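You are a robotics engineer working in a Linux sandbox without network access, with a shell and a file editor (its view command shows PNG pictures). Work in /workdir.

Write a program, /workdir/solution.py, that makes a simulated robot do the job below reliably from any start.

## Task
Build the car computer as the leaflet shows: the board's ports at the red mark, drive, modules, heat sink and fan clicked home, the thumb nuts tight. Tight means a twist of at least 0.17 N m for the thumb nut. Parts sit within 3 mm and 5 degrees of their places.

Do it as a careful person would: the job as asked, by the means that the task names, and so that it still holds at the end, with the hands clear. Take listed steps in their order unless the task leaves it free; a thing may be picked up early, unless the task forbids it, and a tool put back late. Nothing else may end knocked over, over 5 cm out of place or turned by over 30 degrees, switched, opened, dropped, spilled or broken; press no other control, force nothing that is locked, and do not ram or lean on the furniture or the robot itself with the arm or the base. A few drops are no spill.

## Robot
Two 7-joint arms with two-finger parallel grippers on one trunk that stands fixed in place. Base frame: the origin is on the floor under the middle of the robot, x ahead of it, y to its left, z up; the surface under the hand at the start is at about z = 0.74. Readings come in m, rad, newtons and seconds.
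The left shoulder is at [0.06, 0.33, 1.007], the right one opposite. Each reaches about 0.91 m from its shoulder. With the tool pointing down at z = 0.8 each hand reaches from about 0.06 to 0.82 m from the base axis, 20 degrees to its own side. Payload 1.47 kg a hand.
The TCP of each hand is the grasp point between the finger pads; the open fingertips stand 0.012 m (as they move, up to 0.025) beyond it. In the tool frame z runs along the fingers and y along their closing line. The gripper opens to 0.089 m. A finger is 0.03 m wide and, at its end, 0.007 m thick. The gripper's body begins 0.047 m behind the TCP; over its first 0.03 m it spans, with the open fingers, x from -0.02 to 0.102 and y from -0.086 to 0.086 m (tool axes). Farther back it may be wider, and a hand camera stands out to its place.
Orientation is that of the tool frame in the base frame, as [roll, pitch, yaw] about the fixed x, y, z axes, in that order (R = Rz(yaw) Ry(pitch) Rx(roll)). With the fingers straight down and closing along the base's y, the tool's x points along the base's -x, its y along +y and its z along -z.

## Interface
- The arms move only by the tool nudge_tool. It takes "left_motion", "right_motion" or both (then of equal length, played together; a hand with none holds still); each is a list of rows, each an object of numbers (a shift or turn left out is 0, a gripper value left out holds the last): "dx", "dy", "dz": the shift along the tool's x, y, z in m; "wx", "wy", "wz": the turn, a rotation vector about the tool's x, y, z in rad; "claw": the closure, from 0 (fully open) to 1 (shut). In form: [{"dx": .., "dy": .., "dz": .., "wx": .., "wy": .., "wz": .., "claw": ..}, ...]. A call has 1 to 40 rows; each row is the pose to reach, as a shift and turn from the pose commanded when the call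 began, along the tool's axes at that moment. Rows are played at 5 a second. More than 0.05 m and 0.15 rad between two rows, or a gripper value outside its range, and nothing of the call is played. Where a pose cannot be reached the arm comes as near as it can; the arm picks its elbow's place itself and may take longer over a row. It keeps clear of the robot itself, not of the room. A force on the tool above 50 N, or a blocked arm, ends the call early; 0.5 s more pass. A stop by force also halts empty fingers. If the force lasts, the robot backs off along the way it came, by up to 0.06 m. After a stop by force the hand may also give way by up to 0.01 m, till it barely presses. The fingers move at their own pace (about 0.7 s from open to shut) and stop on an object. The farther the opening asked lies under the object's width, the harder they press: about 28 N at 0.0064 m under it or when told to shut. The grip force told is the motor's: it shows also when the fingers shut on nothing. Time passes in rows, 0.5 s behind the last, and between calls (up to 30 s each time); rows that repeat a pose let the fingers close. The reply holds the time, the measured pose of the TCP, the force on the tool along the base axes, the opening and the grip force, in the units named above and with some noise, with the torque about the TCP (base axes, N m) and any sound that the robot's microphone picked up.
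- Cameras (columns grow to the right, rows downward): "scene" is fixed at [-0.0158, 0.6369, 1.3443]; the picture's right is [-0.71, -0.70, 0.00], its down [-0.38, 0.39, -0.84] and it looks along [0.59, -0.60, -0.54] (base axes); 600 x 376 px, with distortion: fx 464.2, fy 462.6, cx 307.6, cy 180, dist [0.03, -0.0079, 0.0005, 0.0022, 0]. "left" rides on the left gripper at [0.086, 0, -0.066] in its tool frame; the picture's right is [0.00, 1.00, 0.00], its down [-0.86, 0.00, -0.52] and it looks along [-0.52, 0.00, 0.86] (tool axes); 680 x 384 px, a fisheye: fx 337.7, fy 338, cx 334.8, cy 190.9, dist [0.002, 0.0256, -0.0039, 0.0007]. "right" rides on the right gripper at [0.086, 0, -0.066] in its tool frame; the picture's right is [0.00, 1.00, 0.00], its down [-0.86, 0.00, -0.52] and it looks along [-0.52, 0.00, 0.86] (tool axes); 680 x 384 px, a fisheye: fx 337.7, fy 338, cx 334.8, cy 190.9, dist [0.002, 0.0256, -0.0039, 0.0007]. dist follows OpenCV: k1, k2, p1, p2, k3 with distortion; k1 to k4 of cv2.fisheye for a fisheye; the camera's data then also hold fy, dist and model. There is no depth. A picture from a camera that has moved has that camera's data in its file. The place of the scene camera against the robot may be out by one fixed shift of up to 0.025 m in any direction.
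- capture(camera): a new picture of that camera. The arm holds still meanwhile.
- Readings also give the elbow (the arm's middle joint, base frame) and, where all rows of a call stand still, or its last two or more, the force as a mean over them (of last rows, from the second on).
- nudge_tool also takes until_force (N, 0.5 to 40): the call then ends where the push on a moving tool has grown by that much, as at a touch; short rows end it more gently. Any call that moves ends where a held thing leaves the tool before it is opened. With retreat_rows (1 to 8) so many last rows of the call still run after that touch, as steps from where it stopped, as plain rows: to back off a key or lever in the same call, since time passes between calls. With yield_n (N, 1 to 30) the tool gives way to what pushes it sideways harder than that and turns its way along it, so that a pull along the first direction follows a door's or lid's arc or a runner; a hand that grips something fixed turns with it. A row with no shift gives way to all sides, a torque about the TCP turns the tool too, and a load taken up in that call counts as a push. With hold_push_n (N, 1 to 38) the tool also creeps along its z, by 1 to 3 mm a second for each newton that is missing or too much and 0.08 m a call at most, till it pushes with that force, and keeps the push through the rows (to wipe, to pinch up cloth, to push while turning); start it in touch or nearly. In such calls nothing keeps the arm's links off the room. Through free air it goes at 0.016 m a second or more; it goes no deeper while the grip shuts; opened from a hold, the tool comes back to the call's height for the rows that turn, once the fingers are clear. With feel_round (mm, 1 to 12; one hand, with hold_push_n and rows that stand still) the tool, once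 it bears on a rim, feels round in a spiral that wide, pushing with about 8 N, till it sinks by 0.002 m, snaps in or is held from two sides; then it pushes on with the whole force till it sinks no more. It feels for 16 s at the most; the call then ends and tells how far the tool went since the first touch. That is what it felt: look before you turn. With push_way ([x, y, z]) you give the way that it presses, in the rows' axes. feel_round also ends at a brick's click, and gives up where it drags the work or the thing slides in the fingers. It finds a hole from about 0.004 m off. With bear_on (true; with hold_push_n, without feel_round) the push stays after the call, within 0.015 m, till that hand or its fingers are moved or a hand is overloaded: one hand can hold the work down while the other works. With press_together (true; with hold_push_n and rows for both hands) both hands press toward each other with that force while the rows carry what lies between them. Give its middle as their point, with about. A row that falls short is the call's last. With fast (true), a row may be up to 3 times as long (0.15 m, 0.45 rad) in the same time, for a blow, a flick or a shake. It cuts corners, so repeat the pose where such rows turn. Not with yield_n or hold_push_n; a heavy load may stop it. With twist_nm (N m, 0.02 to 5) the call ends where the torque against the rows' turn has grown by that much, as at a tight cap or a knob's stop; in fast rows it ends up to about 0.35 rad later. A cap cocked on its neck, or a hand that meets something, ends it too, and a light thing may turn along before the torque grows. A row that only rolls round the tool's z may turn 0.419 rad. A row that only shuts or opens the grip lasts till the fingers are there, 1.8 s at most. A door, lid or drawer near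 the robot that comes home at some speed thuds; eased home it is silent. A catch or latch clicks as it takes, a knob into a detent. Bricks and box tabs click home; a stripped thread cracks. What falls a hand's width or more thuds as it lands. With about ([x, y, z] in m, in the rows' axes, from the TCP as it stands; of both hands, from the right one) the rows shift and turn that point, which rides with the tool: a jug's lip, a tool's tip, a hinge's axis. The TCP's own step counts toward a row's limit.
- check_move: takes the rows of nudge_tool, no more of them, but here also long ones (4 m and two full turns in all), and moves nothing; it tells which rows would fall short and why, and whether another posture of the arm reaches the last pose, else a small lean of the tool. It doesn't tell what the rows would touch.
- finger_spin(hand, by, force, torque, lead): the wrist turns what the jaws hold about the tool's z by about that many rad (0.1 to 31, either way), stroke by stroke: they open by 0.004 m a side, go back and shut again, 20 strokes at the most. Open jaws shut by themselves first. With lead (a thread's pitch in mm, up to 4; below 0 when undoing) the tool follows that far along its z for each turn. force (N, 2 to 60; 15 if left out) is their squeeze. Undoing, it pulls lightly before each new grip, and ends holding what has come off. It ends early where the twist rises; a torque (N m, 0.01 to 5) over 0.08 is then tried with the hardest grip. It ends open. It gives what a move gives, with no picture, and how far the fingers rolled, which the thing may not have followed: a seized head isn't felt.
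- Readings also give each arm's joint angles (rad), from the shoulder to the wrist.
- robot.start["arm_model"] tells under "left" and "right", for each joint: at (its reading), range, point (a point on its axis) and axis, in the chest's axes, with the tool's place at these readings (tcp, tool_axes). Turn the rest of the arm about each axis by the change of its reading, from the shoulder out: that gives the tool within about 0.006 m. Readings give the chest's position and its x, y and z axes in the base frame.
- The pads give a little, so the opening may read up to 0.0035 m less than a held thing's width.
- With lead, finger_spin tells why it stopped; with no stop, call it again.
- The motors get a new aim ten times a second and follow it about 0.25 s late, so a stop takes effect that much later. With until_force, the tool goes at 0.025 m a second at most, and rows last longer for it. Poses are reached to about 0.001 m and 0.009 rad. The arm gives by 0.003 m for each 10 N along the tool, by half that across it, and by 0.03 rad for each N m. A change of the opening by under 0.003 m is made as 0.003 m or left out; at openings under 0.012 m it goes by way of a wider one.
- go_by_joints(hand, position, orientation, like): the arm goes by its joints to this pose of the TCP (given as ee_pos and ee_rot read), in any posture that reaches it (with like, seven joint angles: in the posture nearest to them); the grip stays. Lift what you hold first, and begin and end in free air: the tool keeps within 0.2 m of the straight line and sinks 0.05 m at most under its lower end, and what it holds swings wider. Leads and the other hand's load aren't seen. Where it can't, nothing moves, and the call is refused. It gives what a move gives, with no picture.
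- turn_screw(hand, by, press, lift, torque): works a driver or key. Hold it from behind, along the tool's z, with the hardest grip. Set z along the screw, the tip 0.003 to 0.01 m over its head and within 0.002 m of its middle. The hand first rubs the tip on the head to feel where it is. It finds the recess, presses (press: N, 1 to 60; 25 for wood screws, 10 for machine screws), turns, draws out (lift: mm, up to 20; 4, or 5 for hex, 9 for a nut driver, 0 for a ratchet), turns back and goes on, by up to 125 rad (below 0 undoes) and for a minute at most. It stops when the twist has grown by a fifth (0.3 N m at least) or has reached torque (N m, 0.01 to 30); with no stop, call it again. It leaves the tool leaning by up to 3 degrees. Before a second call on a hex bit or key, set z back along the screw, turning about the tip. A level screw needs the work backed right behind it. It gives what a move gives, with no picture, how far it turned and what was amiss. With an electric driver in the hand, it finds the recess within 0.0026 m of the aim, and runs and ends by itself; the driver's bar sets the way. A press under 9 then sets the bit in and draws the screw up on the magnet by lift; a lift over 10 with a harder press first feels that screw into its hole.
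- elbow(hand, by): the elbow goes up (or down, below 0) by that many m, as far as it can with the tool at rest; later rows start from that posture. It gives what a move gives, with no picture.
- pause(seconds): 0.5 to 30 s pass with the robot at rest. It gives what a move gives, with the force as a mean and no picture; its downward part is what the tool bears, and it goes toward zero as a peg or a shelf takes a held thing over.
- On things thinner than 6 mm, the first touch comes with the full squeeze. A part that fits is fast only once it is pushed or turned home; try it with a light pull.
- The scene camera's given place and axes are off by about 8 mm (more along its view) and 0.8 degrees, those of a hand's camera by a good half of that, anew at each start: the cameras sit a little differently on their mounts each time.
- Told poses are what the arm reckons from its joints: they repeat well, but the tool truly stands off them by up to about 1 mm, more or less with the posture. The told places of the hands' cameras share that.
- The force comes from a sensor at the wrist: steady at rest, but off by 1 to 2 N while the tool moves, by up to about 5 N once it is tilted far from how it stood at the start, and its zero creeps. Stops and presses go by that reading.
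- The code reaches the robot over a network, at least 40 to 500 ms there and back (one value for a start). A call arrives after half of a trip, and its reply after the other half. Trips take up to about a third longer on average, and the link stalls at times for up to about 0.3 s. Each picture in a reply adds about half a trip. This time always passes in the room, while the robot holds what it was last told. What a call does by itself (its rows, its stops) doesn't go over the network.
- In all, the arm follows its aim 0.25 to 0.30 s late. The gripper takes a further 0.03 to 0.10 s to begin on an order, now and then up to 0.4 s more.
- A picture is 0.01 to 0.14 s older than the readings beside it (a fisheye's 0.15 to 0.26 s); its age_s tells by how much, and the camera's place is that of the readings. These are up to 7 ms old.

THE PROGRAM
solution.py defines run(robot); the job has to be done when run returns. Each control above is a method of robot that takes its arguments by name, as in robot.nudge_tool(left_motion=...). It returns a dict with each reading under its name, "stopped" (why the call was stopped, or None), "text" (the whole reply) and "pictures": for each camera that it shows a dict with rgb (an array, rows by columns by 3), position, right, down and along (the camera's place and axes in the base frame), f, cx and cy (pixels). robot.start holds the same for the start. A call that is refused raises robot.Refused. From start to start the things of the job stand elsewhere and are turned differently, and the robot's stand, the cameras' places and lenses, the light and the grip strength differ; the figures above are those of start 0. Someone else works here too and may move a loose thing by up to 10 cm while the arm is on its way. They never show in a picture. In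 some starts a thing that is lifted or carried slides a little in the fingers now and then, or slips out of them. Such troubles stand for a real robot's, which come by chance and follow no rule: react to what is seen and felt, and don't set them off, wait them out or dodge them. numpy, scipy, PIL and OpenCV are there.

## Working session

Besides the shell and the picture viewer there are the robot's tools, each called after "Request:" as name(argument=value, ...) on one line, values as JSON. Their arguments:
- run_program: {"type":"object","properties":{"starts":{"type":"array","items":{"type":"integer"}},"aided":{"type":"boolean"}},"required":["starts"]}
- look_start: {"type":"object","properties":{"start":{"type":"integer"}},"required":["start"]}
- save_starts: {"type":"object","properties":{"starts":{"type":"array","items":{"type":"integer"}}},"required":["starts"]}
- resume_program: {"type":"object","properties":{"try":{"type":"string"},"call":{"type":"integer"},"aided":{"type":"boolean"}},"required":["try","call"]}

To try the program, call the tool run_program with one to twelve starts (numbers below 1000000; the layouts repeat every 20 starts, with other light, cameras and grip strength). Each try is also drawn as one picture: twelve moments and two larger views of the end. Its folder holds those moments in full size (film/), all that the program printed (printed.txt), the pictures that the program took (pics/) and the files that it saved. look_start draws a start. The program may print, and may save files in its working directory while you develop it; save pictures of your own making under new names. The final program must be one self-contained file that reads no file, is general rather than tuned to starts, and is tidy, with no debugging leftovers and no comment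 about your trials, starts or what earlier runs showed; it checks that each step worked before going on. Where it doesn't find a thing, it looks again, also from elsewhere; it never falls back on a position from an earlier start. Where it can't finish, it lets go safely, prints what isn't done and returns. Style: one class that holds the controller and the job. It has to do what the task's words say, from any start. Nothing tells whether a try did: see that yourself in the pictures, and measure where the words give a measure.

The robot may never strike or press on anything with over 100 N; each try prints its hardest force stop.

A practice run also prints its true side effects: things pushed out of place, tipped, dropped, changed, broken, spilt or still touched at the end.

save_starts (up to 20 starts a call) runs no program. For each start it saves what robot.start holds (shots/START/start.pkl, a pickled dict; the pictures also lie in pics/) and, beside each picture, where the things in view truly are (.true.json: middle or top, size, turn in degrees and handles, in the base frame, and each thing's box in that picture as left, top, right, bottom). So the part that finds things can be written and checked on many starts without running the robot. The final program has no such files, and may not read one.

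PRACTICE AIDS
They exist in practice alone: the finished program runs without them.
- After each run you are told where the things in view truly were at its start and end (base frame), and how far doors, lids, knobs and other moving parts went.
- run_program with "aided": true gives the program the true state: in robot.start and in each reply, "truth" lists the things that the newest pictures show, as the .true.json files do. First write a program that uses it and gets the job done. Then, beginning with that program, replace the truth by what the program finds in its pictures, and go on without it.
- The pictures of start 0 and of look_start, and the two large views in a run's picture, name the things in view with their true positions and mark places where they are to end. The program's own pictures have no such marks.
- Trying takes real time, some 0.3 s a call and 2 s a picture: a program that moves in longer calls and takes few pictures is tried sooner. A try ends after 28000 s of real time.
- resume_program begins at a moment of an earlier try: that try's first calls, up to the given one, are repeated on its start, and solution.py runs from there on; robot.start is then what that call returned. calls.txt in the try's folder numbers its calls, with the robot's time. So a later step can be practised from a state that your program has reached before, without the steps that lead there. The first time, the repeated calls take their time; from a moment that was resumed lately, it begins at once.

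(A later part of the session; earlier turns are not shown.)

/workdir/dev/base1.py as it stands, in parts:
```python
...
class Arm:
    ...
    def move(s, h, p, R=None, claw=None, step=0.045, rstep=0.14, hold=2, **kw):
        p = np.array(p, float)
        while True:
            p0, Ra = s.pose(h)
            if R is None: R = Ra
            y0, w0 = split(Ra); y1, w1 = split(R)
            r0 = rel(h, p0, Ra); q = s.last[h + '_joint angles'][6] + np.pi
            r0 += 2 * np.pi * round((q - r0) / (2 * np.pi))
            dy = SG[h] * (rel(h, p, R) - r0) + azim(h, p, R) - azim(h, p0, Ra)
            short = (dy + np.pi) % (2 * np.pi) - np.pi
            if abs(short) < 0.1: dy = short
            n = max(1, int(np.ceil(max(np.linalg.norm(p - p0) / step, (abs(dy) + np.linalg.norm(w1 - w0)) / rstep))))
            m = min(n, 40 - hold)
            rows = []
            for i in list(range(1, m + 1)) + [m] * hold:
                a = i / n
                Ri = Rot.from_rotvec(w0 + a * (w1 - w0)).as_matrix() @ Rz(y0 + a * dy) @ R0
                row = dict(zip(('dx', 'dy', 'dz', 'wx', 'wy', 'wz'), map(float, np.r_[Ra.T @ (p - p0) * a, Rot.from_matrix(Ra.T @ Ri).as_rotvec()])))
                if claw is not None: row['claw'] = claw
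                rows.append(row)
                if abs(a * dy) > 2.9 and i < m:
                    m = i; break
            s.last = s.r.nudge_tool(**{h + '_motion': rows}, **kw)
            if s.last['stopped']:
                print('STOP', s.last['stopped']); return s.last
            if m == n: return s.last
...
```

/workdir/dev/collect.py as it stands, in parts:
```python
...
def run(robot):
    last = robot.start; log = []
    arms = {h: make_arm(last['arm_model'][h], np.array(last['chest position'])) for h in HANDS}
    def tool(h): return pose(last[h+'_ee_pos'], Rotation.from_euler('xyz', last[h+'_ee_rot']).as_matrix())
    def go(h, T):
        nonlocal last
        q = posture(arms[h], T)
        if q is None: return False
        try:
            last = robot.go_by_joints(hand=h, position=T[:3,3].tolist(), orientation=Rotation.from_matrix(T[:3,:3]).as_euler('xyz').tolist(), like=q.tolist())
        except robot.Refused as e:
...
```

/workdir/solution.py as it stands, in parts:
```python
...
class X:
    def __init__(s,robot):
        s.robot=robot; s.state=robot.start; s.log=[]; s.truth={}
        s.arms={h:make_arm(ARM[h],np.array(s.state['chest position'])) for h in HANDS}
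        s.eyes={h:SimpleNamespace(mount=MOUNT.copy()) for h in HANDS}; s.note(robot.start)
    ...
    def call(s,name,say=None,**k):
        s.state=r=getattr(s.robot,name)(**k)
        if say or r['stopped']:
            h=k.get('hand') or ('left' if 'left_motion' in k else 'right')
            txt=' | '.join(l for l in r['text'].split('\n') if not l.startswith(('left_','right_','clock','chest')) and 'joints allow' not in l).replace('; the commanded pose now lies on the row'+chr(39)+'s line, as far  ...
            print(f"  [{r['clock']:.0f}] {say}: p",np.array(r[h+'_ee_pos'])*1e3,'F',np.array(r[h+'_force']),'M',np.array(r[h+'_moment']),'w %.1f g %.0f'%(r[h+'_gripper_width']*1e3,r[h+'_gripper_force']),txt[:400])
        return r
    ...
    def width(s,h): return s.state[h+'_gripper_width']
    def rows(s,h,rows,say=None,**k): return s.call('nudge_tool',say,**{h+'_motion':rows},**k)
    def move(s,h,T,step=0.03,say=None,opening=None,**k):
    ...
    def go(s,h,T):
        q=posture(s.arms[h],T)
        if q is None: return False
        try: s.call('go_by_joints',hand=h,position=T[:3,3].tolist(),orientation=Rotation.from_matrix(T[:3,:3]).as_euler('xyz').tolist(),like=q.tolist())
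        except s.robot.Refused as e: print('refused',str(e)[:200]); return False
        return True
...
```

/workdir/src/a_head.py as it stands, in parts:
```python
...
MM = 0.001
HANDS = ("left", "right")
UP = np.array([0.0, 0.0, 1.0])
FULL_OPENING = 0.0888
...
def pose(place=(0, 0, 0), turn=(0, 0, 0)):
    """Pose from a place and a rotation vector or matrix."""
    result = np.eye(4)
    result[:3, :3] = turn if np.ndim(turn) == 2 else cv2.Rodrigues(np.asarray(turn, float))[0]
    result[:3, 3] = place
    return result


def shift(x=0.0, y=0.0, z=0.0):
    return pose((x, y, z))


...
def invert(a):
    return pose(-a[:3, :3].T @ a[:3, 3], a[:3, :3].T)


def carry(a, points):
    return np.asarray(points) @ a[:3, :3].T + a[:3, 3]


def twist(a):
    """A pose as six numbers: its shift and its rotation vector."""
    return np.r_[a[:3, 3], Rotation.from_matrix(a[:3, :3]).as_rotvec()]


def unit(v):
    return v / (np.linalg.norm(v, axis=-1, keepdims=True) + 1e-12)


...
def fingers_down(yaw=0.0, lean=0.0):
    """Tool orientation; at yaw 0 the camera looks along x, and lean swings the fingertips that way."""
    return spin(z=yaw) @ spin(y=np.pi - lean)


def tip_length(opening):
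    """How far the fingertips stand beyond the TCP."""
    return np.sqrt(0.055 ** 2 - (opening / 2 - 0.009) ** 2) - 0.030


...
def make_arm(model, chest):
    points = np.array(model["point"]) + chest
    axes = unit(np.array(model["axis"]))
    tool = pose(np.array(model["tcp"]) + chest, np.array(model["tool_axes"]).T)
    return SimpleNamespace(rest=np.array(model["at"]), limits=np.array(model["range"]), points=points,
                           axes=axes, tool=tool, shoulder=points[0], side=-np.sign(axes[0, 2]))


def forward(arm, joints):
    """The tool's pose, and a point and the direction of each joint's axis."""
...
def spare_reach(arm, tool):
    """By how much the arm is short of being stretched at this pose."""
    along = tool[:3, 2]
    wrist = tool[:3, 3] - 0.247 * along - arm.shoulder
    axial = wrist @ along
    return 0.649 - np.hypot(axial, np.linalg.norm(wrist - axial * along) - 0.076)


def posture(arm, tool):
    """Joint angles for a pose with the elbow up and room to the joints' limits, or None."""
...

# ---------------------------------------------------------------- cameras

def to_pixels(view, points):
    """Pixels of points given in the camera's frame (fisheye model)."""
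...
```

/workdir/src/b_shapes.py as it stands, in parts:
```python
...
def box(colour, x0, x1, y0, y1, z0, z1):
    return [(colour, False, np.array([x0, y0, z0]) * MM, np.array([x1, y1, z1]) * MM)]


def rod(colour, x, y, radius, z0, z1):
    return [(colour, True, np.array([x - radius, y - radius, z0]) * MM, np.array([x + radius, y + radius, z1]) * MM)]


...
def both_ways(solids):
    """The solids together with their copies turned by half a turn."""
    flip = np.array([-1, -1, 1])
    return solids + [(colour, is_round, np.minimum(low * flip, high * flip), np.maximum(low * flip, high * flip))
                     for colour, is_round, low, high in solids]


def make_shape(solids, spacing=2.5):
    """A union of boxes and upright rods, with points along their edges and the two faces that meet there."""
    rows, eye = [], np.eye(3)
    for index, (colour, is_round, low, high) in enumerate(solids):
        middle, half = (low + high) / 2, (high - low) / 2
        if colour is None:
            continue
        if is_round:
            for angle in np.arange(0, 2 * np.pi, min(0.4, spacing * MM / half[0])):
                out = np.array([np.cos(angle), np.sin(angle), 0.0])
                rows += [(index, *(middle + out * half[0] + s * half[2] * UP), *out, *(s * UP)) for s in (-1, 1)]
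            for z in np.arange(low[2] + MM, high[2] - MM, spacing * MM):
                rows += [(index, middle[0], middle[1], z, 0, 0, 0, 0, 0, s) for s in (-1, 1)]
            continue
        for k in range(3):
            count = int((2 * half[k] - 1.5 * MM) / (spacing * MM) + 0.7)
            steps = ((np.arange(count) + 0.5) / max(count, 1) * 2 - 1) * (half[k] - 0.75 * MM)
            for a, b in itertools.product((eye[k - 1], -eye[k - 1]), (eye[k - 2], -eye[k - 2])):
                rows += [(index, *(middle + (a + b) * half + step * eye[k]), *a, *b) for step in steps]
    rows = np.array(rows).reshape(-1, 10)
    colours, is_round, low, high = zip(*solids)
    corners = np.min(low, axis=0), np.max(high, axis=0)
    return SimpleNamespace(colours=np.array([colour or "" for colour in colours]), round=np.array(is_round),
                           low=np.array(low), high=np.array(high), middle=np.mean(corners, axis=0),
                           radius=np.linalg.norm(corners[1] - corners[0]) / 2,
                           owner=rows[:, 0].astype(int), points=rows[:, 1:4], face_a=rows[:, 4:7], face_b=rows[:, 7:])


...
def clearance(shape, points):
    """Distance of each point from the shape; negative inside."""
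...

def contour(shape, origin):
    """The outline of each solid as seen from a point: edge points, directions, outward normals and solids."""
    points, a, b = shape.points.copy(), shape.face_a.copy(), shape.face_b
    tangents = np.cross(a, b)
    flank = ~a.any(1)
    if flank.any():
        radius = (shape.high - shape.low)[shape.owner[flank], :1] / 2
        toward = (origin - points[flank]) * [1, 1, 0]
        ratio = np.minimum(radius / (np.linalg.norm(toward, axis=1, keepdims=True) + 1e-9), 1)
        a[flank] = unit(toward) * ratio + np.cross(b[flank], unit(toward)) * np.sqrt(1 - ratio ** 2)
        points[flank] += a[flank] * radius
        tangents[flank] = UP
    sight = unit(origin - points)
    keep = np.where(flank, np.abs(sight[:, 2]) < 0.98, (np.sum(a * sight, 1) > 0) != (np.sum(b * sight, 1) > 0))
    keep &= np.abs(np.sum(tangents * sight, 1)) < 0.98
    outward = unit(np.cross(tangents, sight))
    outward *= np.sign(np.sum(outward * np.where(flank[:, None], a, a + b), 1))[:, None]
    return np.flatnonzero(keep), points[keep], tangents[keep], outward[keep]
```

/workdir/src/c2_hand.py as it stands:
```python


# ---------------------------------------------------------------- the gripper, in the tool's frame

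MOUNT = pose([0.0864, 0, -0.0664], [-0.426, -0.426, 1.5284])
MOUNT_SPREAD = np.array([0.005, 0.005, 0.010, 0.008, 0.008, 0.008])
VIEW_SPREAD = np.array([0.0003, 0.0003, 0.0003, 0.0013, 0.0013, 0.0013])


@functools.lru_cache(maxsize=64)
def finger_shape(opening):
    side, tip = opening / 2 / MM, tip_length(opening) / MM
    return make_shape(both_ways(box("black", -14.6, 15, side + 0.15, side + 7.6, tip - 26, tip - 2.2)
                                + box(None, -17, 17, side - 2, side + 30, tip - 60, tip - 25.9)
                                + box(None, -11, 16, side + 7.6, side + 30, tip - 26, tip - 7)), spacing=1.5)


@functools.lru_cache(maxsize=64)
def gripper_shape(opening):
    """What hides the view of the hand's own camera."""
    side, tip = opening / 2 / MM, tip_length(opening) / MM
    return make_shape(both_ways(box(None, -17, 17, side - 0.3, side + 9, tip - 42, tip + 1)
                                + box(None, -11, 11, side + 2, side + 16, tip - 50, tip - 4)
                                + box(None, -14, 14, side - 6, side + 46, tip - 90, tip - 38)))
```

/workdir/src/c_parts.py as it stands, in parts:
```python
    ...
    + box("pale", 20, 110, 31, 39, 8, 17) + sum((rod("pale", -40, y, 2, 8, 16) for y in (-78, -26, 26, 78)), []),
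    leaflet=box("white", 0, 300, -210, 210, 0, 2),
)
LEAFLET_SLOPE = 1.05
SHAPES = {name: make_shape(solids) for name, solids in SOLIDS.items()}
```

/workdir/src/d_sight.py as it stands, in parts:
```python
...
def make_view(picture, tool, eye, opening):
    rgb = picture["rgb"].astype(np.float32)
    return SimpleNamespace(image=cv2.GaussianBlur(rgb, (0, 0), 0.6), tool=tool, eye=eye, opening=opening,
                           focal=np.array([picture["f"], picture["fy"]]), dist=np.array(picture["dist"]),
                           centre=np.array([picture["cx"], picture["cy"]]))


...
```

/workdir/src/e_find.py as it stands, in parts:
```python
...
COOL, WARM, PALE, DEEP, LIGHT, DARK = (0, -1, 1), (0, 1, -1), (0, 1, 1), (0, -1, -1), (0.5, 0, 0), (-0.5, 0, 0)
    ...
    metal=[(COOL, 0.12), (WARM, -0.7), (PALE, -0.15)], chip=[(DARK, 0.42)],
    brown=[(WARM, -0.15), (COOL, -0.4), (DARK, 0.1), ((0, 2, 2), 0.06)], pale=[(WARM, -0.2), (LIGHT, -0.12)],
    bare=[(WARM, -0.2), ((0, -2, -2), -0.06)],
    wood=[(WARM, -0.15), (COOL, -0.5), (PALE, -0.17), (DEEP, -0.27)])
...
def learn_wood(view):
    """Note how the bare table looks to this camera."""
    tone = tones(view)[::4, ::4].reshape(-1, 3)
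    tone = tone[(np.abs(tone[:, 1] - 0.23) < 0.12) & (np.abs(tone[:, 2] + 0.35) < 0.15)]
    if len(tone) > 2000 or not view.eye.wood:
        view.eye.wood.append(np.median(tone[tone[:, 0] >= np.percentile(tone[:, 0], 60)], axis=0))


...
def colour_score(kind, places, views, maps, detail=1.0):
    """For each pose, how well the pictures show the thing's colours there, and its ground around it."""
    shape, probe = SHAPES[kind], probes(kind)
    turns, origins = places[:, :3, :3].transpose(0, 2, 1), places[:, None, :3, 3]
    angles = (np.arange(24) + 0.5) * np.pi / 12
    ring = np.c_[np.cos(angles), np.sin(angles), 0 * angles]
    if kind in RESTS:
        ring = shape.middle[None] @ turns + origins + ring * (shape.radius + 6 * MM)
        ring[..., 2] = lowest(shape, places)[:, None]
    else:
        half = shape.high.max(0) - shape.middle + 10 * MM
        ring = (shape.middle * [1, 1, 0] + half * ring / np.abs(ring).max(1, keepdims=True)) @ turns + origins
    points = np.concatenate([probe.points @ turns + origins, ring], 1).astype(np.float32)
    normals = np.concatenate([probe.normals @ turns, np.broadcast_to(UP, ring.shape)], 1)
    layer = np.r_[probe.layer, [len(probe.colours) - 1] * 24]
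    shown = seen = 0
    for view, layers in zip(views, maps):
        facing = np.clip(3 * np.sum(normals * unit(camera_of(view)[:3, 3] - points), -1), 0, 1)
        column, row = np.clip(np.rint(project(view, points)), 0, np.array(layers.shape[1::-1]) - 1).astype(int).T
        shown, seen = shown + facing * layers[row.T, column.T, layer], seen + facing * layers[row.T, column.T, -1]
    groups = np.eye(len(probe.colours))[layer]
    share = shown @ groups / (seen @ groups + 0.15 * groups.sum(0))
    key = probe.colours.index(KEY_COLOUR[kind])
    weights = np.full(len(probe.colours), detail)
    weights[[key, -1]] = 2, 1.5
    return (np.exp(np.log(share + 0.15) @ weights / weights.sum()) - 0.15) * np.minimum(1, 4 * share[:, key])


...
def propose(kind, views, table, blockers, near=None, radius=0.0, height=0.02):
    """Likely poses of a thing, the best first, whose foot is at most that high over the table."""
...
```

```bash
cd /workdir && python3 - <<'EOF'
s=open('src/b_shapes.py').read()
s=s.replace('''def contour(shape, origin):''','''def gap(bodies, obstacles, enough):
    """The least distance between two lists of shapes with their poses, as far as it is less than enough."""
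    least = enough
    for (shape, place), (other, at) in itertools.product(bodies, obstacles):
        relative = invert(at) @ place
        if np.linalg.norm(carry(relative, shape.middle) - other.middle) > shape.radius + other.radius + least:
            continue
        for solid, points in ((other, carry(relative, shape.points)), (shape, carry(invert(relative), other.points))):
            points = points[np.all(np.abs(points - solid.middle) < solid.half + max(least, 0), axis=1)]
            least = clearance(solid, points).min(initial=least)
    return least


def contour(shape, origin):''')
s=s.replace('''    corners = np.min(low, axis=0), np.max(high, axis=0)
''','''    first, last = np.min(low, axis=0), np.max(high, axis=0)
''').replace('''middle=np.mean(corners, axis=0),
                           radius=np.linalg.norm(corners[1] - corners[0]) / 2,''','''middle=(first + last) / 2,
                           half=(last - first) / 2, radius=np.linalg.norm(last - first) / 2,''')
open('src/b_shapes.py','w').write(s)
s=open('src/c2_hand.py').read()
s+='''

@functools.lru_cache(maxsize=64)
def hull_shape(opening):
    """The room that the gripper and the wrist take up."""
    side, tip = opening / 2 / MM, tip_length(opening) / MM
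    finger = box("black", -15, 15, side, side + 7.6, tip - 40, tip)
    for out, behind in ((13, 8), (22, 30), (33, 42), (46, 52)):
        finger += box("black", -10, 10, side + 7, side + out, tip - behind - 36, tip - behind)
    return make_shape(both_ways(finger) + box("black", -22, 27, -54, 54, -75, -47) + box("black", -54, 39, -54, 54, -150, -70)
                      + box("black", 27, 106, -17, 17, -100, -53) + rod("black", 0, 0, 50, -290, -150), spacing=4)
'''
open('src/c2_hand.py','w').write(s)
s=open('src/e_find.py').read()
s=s.replace(''', pale=[(WARM, -0.2), (LIGHT, -0.12)],
    bare''',''',
    bare''').replace("half = shape.high.max(0) - shape.middle + 10 * MM","half = shape.half + 10 * MM")
open('src/e_find.py','w').write(s)
s=open('src/a_head.py').read()
s=s.replace('''

# ---------------------------------------------------------------- cameras''','''

def raised(arm, tool, height):
    """The pose lifted to at least that height, and drawn in as far as the arm's reach demands."""
    tool = shift(z=max(height - tool[2, 3], 0)) @ tool
    inward = unit((arm.shoulder - tool[:3, 3]) * [1, 1, 0])
    return shift(*(inward * 1.1 * max(0.004 - spare_reach(arm, tool), 0))) @ tool


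# ---------------------------------------------------------------- cameras''')
open('src/a_head.py','w').write(s)
s=open('src/c_parts.py').read()
s=s.replace('''    leaflet=box("white", 0, 300, -210, 210, 0, 2),
''','''    leaflet=box("white", 0, 300, -210, 210, 0, 2),
    room=box(None, 0, 1000, 0, 1200, -40, 0) + box(None, -600, 1000, -100, 0, -40, 900),
''')
open('src/c_parts.py','w').write(s)
EOF
cat > src/f1_move.py <<'EOF'


# ---------------------------------------------------------------- the robot and its job

ROW_KEYS = ("dx", "dy", "dz", "wx", "wy", "wz")
PARKING = dict(left=shift(0.30, 0.47, 1.03) @ fingers_down(1.6), right=shift(0.30, -0.33, 1.03) @ fingers_down(-1.6))


class Builder:
    """Drives the two arms, keeps track of where everything is, and builds the computer.

    A step that fails raises RuntimeError; the part is then looked for again and the step is repeated.
    """

    def __init__(self, robot):
        self.robot, self.state = robot, robot.start
        chest = np.array(robot.start["chest position"])
        self.arms = {hand: make_arm(robot.start["arm_model"][hand], chest) for hand in HANDS}
        self.eyes = {hand: SimpleNamespace(mount=MOUNT, wood=[]) for hand in HANDS}
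        self.things, self.table = [], 0.74
        self.room = self.add("room", shift(0.2, -0.5, self.table))

    # ------------------------------------------------------------ where things are

    def add(self, kind, place):
        """Note a thing. Its holder is None, a hand or the thing that it is built onto; at is its pose on that."""
        thing = SimpleNamespace(kind=kind, number=object(), shape=SHAPES[kind], holder=None, at=place)
        self.things.append(thing)
        return thing

    def place_of(self, thing):
        if thing is None:
            return np.eye(4)
        return self.tool(thing) if thing in HANDS else self.place_of(thing.holder) @ thing.at

    def put(self, thing, place, holder):
        thing.holder, thing.at = holder, invert(self.place_of(holder)) @ place

    def obstacles(self, *apart):
        return [(thing.shape, self.place_of(thing)) for thing in self.things
                if thing.holder not in HANDS and thing not in apart]

    def held(self, hand):
        return next((thing for thing in self.things if thing.holder == hand), None)

    # ------------------------------------------------------------ moving

    def call(self, control, **arguments):
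        """Use one of the robot's controls, and tell why it stopped, if it did."""
        self.state = getattr(self.robot, control)(**arguments)
        return self.state["stopped"]

    def tool(self, hand):
        return pose(self.state[hand + "_ee_pos"], Rotation.from_euler("xyz", self.state[hand + "_ee_rot"]).as_matrix())

    def opening(self, hand):
        return self.state[hand + "_gripper_width"]

    def play(self, hand, rows, **options):
        return self.call("nudge_tool", **{hand + "_motion": rows}, **options)

    def move(self, hand, goal, step=0.03, **options):
        """Move along a straight line, in rows of about that length."""
        way = twist(invert(self.tool(hand)) @ goal)
        count = int(np.clip(np.ceil(max(np.linalg.norm(way[:3]) / step, np.linalg.norm(way[3:]) / 0.12)), 1, 40))
        rows = [dict(zip(ROW_KEYS, (way * (k + 1) / count).tolist())) for k in range(count)]
        return self.play(hand, rows, **options)

    def jaws(self, hand, opening):
        self.play(hand, [dict(claw=float(np.clip(1 - opening / FULL_OPENING, 0, 1)))])

    def is_clear(self, hand, joints, margin, obstacles):
        """Whether gripper, load and arm keep their distance in this posture."""
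        tool, points, _ = forward(self.arms[hand], joints)
        load = self.held(hand)
        bodies = [(hull_shape(round(self.opening(hand), 3)), tool)] + ([(load.shape, tool @ load.at)] if load else [])
        return points[:, 1].min() > self.room.at[1, 3] + 0.07 and gap(bodies, obstacles, margin) >= margin

    def travel(self, hand, goal):
        """Go to a pose in free air: up, across by the joints, and down, no higher than the things in between demand."""
        arm, start, obstacles = self.arms[hand], self.tool(hand), self.obstacles()
        for height in self.table + np.array([0, 0.10, 0.13, 0.16, 0.20, 0.25, 0.32]):
            up, over = raised(arm, start, height), raised(arm, goal, height)
            rises = up[2, 3] > start[2, 3] + 0.002
            first = posture(arm, up) if rises else np.array(self.state[hand + "_joint angles"])
            last = posture(arm, over)
            if first is None or last is None:
                continue
            count = 4 + int(np.abs(last - first) @ [30, 30, 20, 20, 10, 10, 4])
            if all(self.is_clear(hand, joints, 0.014, obstacles) for joints in np.linspace(first, last, count)):
                break
        else:
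            raise RuntimeError("there is no free way for the arm")
        stopped = rises and self.move(hand, up)
        stopped = stopped or self.call("go_by_joints", hand=hand, position=over[:3, 3].tolist(), like=last.tolist(),
                                       orientation=Rotation.from_matrix(over[:3, :3]).as_euler("xyz").tolist())
        stopped = stopped or over[2, 3] > goal[2, 3] + 0.002 and self.move(hand, goal)
        if stopped:
            raise RuntimeError(stopped)

    def use(self, hand):
        """Get the other arm out of this one's way."""
        other = HANDS[hand == "left"]
        if np.linalg.norm((self.tool(other) - PARKING[other])[:3, 3]) > 0.03:
            self.travel(other, PARKING[other])

    # ------------------------------------------------------------ looking

    def shoot(self, hand):
        self.play(hand, [{}])
        picture = self.robot.capture(camera=hand)["pictures"][hand]
        return make_view(picture, self.tool(hand), self.eyes[hand], self.opening(hand))

    def look(self, hand, point, distance, yaw, lean=0.0):
        """Aim the hand's camera at a point, as nearly as asked as the arm and the room allow, and take a picture."""
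        obstacles = self.obstacles()
        for farther, more_yaw, more_lean in itertools.product(
                (0, 0.04, 0.1, 0.2), (0, 0.4, -0.4, 0.9, -0.9, np.pi), (0, 0.25, -0.25, 0.5, -0.5)):
            turn = fingers_down(yaw + more_yaw, lean + more_lean)
            tool = shift(*(point - carry(turn @ MOUNT, [0, 0, distance + farther]))) @ turn
            joints = posture(self.arms[hand], tool)
            if joints is not None and self.is_clear(hand, joints, 0.02, obstacles):
                self.travel(hand, tool)
                return self.shoot(hand)
        raise RuntimeError("the camera can't be brought to a place")
EOF
cat > dev/col2.py <<'EOF'

import pickle
class Dev(Builder):
    def shoot(self,hand):
        v=super().shoot(hand); self.log.append(dict(hand=hand,tool=v.tool,opening=v.opening,tag=self.tag)); learn_wood(v); return v
def run(robot):
    s=Dev(robot); s.log=[]
    try:
        V=[make_view(robot.start['pictures'][h],s.tool(h),s.eyes[h],s.opening(h)) for h in HANDS]
        for v in V: learn_wood(v)
        C=propose('chassis',V,0.74,[],height=0)[0][0]; s.add('chassis',C)
        for h in HANDS[::-1]:
            s.use(h); side=s.arms[h].side
            s.tag='chassis'
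            for yaw,lean in ((0.5,0.2),(1.8,-0.1),(3.3,-0.25),(4.7,0.15)): s.look(h,C[:3,3]+0.04*UP,0.2,side*yaw,lean)
            s.tag='survey'
            for yaw in (4.7,3.0,0.9): s.look(h,C[:3,3]+[0,0.26*side,0],0.33,side*yaw,-0.25)
    except Exception as e: print('ERR',repr(e))
    pickle.dump(s.log,open('log.pkl','wb'))
EOF
cat > dev/mk.sh <<'EOF'
#!/bin/bash
# usage: mk.sh files...  -> solution.py
cd /workdir; cat src/a_head.py src/b_shapes.py src/c_parts.py src/c2_hand.py src/d_sight.py src/e_find.py "$@" > solution.py; python3 -m py_compile solution.py
EOF
dev/mk.sh src/f1_move.py dev/col2.py
cat > dev/fake.py <<'EOF'
# kinematic stand-in for the robot (no pictures)
class Fake:
    class Refused(Exception): pass
    def __init__(s,n):
        s.start=pickle.load(open(f'shots/{n}/start.pkl','rb')); s.r=dict(s.start); s.n=0
        s.arms={h:make_arm(s.start['arm_model'][h],np.array(s.start['chest position'])) for h in HANDS}
    def set(s,h,T,q):
        s.r=dict(s.r); s.r[h+'_ee_pos']=T[:3,3]; s.r[h+'_ee_rot']=Rotation.from_matrix(T[:3,:3]).as_euler('xyz'); s.r['stopped']=None
        if q is not None: s.r[h+'_joint angles']=q
        return s.r
    def go_by_joints(s,hand,position,orientation,like):
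        print('   go',hand,np.array(position),np.array(like)); return s.set(hand,pose(position,Rotation.from_euler('xyz',orientation).as_matrix()),like)
    def nudge_tool(s,**k):
        h='left' if 'left_motion' in k else 'right'; rows=k[h+'_motion']; d=np.array([rows[-1].get(x,0) for x in ROW_KEYS])
        T=pose(s.r[h+'_ee_pos'],Rotation.from_euler('xyz',s.r[h+'_ee_rot']).as_matrix())@pose(d[:3],d[3:])
        if d.any(): print('   nudge',h,T[:3,3])
        s.set(h,T,posture(s.arms[h],T))
        if 'claw' in rows[0]: s.r[h+'_gripper_width']=(1-rows[0]['claw'])*FULL_OPENING
        return s.r
    def capture(s,camera): return s.start
EOF
python3 - <<'EOF'
import os,pickle,time; os.chdir('/workdir')
exec(open('solution.py').read()); exec(open('dev/fake.py').read()); np.set_printoptions(precision=2,suppress=True,linewidth=170)
for n in (6,12):
    t=time.time(); run(Fake(n)); print(time.time()-t)
os.remove('log.pkl')
EOF
```

```text
   go left [0.3  0.47 1.03] [-0.53 -0.7  -0.    2.46 -0.    1.38 -2.07]
   go right [0.67 0.08 0.87] [ 0.67  1.12 -0.06  0.62 -0.13  1.33 -1.97]
   go right [0.7  0.04 0.88] [ 0.4   0.9   0.1   1.06  0.23  0.98 -0.99]
   go right [0.69 0.06 0.88] [ 0.64  0.99 -0.06  0.85 -0.13  1.12  0.81]
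   go right [0.7  0.01 0.86] [0.31 0.92 0.14 1.04 0.3  1.05 1.8 ]
   go right [ 0.7  -0.22  0.96] [ 0.29  0.73 -0.07  1.01 -0.2   1.46  1.82]
   go right [ 0.73 -0.19  0.96] [ 0.21  0.56 -0.01  1.36 -0.02  0.97  0.07]
   go right [ 0.68 -0.17  0.96] [ 0.13  0.79  0.06  0.9   0.18  1.57 -2.08]
   go right [ 0.3  -0.33  1.03] [ 0.   -0.85 -0.    2.54  0.    1.45 -1.54]
   go left [0.67 0.05 0.87] [ 0.53  0.7  -0.06  1.36 -0.15  0.98 -2.08]
   go left [0.7  0.06 0.88] [ 0.36  0.87  0.03  1.02  0.07  1.19 -0.99]
   go left [0.69 0.06 0.88] [ 0.48  0.67 -0.06  1.41 -0.14  0.86  0.68]
   go left [0.7  0.1  0.87] [0.28 0.81 0.05 1.14 0.12 1.15 1.82]
   go left [0.7  0.35 0.96] [ 0.1   0.63 -0.06  1.19 -0.22  1.34  1.65]
   go left [0.73 0.32 0.96] [-0.    0.5   0.01  1.44  0.03  0.95 -0.15]
   go left [0.68 0.3  0.96] [-0.06  0.74  0.05  0.98  0.16  1.58 -2.27]
1.6894657611846924
   go left [0.3  0.47 1.03] [-0.53 -0.7   0.    2.46 -0.    1.38 -2.07]
ERR RuntimeError('there is no free way for the arm')
1.0957651138305664
```

```bash
cd /workdir && python3 - <<'EOF'
import os,pickle,time; os.chdir('/workdir')
exec(open('solution.py').read()); exec(open('dev/fake.py').read()); np.set_printoptions(precision=2,suppress=True,linewidth=170)
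o=Builder.is_clear
def ic(s,h,j,m,ob):
    r=o(s,h,j,m,ob)
    if not r: T,p,_=forward(s.arms[h],j); print('blocked',h,j,T[:3,3],p[:,1].min())
    return r
Builder.is_clear=ic
run(Fake(12))
for n in range(20):
    s=pickle.load(open(f'shots/{n}/start.pkl','rb')); print(n,s['right_elbow'],s['right_joint angles'])
os.remove('log.pkl')
EOF
```

```text
   go left [0.3  0.47 1.03] [-0.53 -0.7   0.    2.46 -0.    1.38 -2.07]
blocked right [ 0.96 -0.51 -0.52  2.12 -0.25  1.48 -2.62] [ 0.4  -0.23  1.08] -0.4472348809958965
blocked right [ 0.96 -0.51 -0.52  2.12 -0.25  1.48 -2.62] [ 0.4  -0.23  1.08] -0.4472348809958965
blocked right [ 0.96 -0.51 -0.52  2.12 -0.25  1.48 -2.62] [ 0.4  -0.23  1.08] -0.4472348809958965
blocked right [ 0.96 -0.51 -0.52  2.12 -0.25  1.48 -2.62] [ 0.4  -0.23  1.08] -0.4472348809958965
blocked right [ 0.96 -0.51 -0.52  2.12 -0.25  1.48 -2.62] [ 0.4  -0.23  1.08] -0.4472348809958965
blocked right [ 0.96 -0.51 -0.52  2.12 -0.25  1.48 -2.62] [ 0.4  -0.23  1.08] -0.4472348809958965
blocked right [ 0.96 -0.51 -0.52  2.12 -0.25  1.48 -2.62] [ 0.4  -0.23  1.08] -0.4472348809958965
ERR RuntimeError('there is no free way for the arm')
0 [-0.0091, -0.3859, 1.2909] [0.548, -0.473, -0.229, 2.061, -0.103, 1.543, -2.794]
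1 [0.058, -0.426, 1.2891] [1.162, -0.435, -0.749, 2.168, -0.302, 1.314, -2.602]
2 [0.0079, -0.394, 1.2932] [0.775, -0.454, -0.188, 2.128, -0.084, 1.463, -2.529]
3 [0.04, -0.3719, 1.3011] [0.656, -0.304, -0.41, 2.211, -0.127, 1.213, -2.834]
4 [0.023, -0.4481, 1.2781] [1.094, -0.583, -0.424, 2.096, -0.23, 1.587, -2.412]
5 [0.047, -0.3661, 1.3021] [0.691, -0.274, -0.379, 2.176, -0.106, 1.223, -2.779]
6 [-0.003, -0.3881, 1.2921] [0.59, -0.461, -0.253, 2.128, -0.112, 1.463, -2.766]
7 [0.0501, -0.3941, 1.2979] [1.0, -0.354, -0.525, 2.1, -0.178, 1.354, -2.602]
8 [0.1149, -0.1261, 1.2159] [-1.599, -0.841, 1.203, 1.988, 0.771, 1.545, 2.564]
9 [0.056, -0.4921, 1.257] [1.332, -0.7, -0.716, 2.047, -0.435, 1.653, -2.433]
10 [0.0041, -0.3952, 1.2922] [0.75, -0.466, -0.176, 2.084, -0.079, 1.515, -2.545]
11 [-0.0339, -0.3879, 1.2829] [0.529, -0.557, -0.056, 2.128, -0.028, 1.571, -2.662]
12 [0.0219, -0.4291, 1.2849] [0.96, -0.51, -0.518, 2.122, -0.246, 1.475, -2.62]
13 [-0.0199, -0.4423, 1.2709] [0.794, -0.637, -0.426, 2.119, -0.248, 1.614, -2.709]
14 [0.0231, -0.4481, 1.2781] [1.094, -0.585, -0.426, 2.096, -0.23, 1.588, -2.412]
15 [0.0421, -0.2229, 1.284] [-1.07, -0.485, 0.737, 2.028, 0.319, 1.491, 2.723]
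16 [0.038, -0.373, 1.3011] [0.653, -0.309, -0.408, 2.183, -0.129, 1.246, -2.838]
17 [0.0079, -0.3809, 1.2958] [0.599, -0.417, -0.244, 2.173, -0.099, 1.375, -2.747]
18 [0.053, -0.3809, 1.2999] [0.82, -0.29, -0.595, 2.149, -0.169, 1.239, -2.841]
19 [0.043, -0.387, 1.2991] [0.881, -0.346, -0.442, 2.157, -0.152, 1.304, -2.637]
```

```bash
cd /workdir && python3 - <<'EOF'
s=open('src/f1_move.py').read()
s=s.replace('''        tool, points, _ = forward(self.arms[hand], joints)
''','''        tool, points, _ = forward(self.arms[hand], joints)
        wall = min(self.room.at[1, 3] + 0.07, self.state[hand + "_elbow"][1] - 0.04)
''').replace("points[:, 1].min() > self.room.at[1, 3] + 0.07 and","points[:, 1].min() > wall and")
open('src/f1_move.py','w').write(s)
EOF
dev/mk.sh src/f1_move.py dev/col2.py; python3 - <<'EOF' | grep -v '^   go'
import os,pickle,time; os.chdir('/workdir')
exec(open('solution.py').read()); exec(open('dev/fake.py').read()); np.set_printoptions(precision=2,suppress=True,linewidth=170)
for n in range(20): print(n); run(Fake(n))
os.remove('log.pkl')
EOF
```

```text
0
1
2
3
4
5
6
7
8
9
10
11
12
13
14
15
16
17
18
19
```

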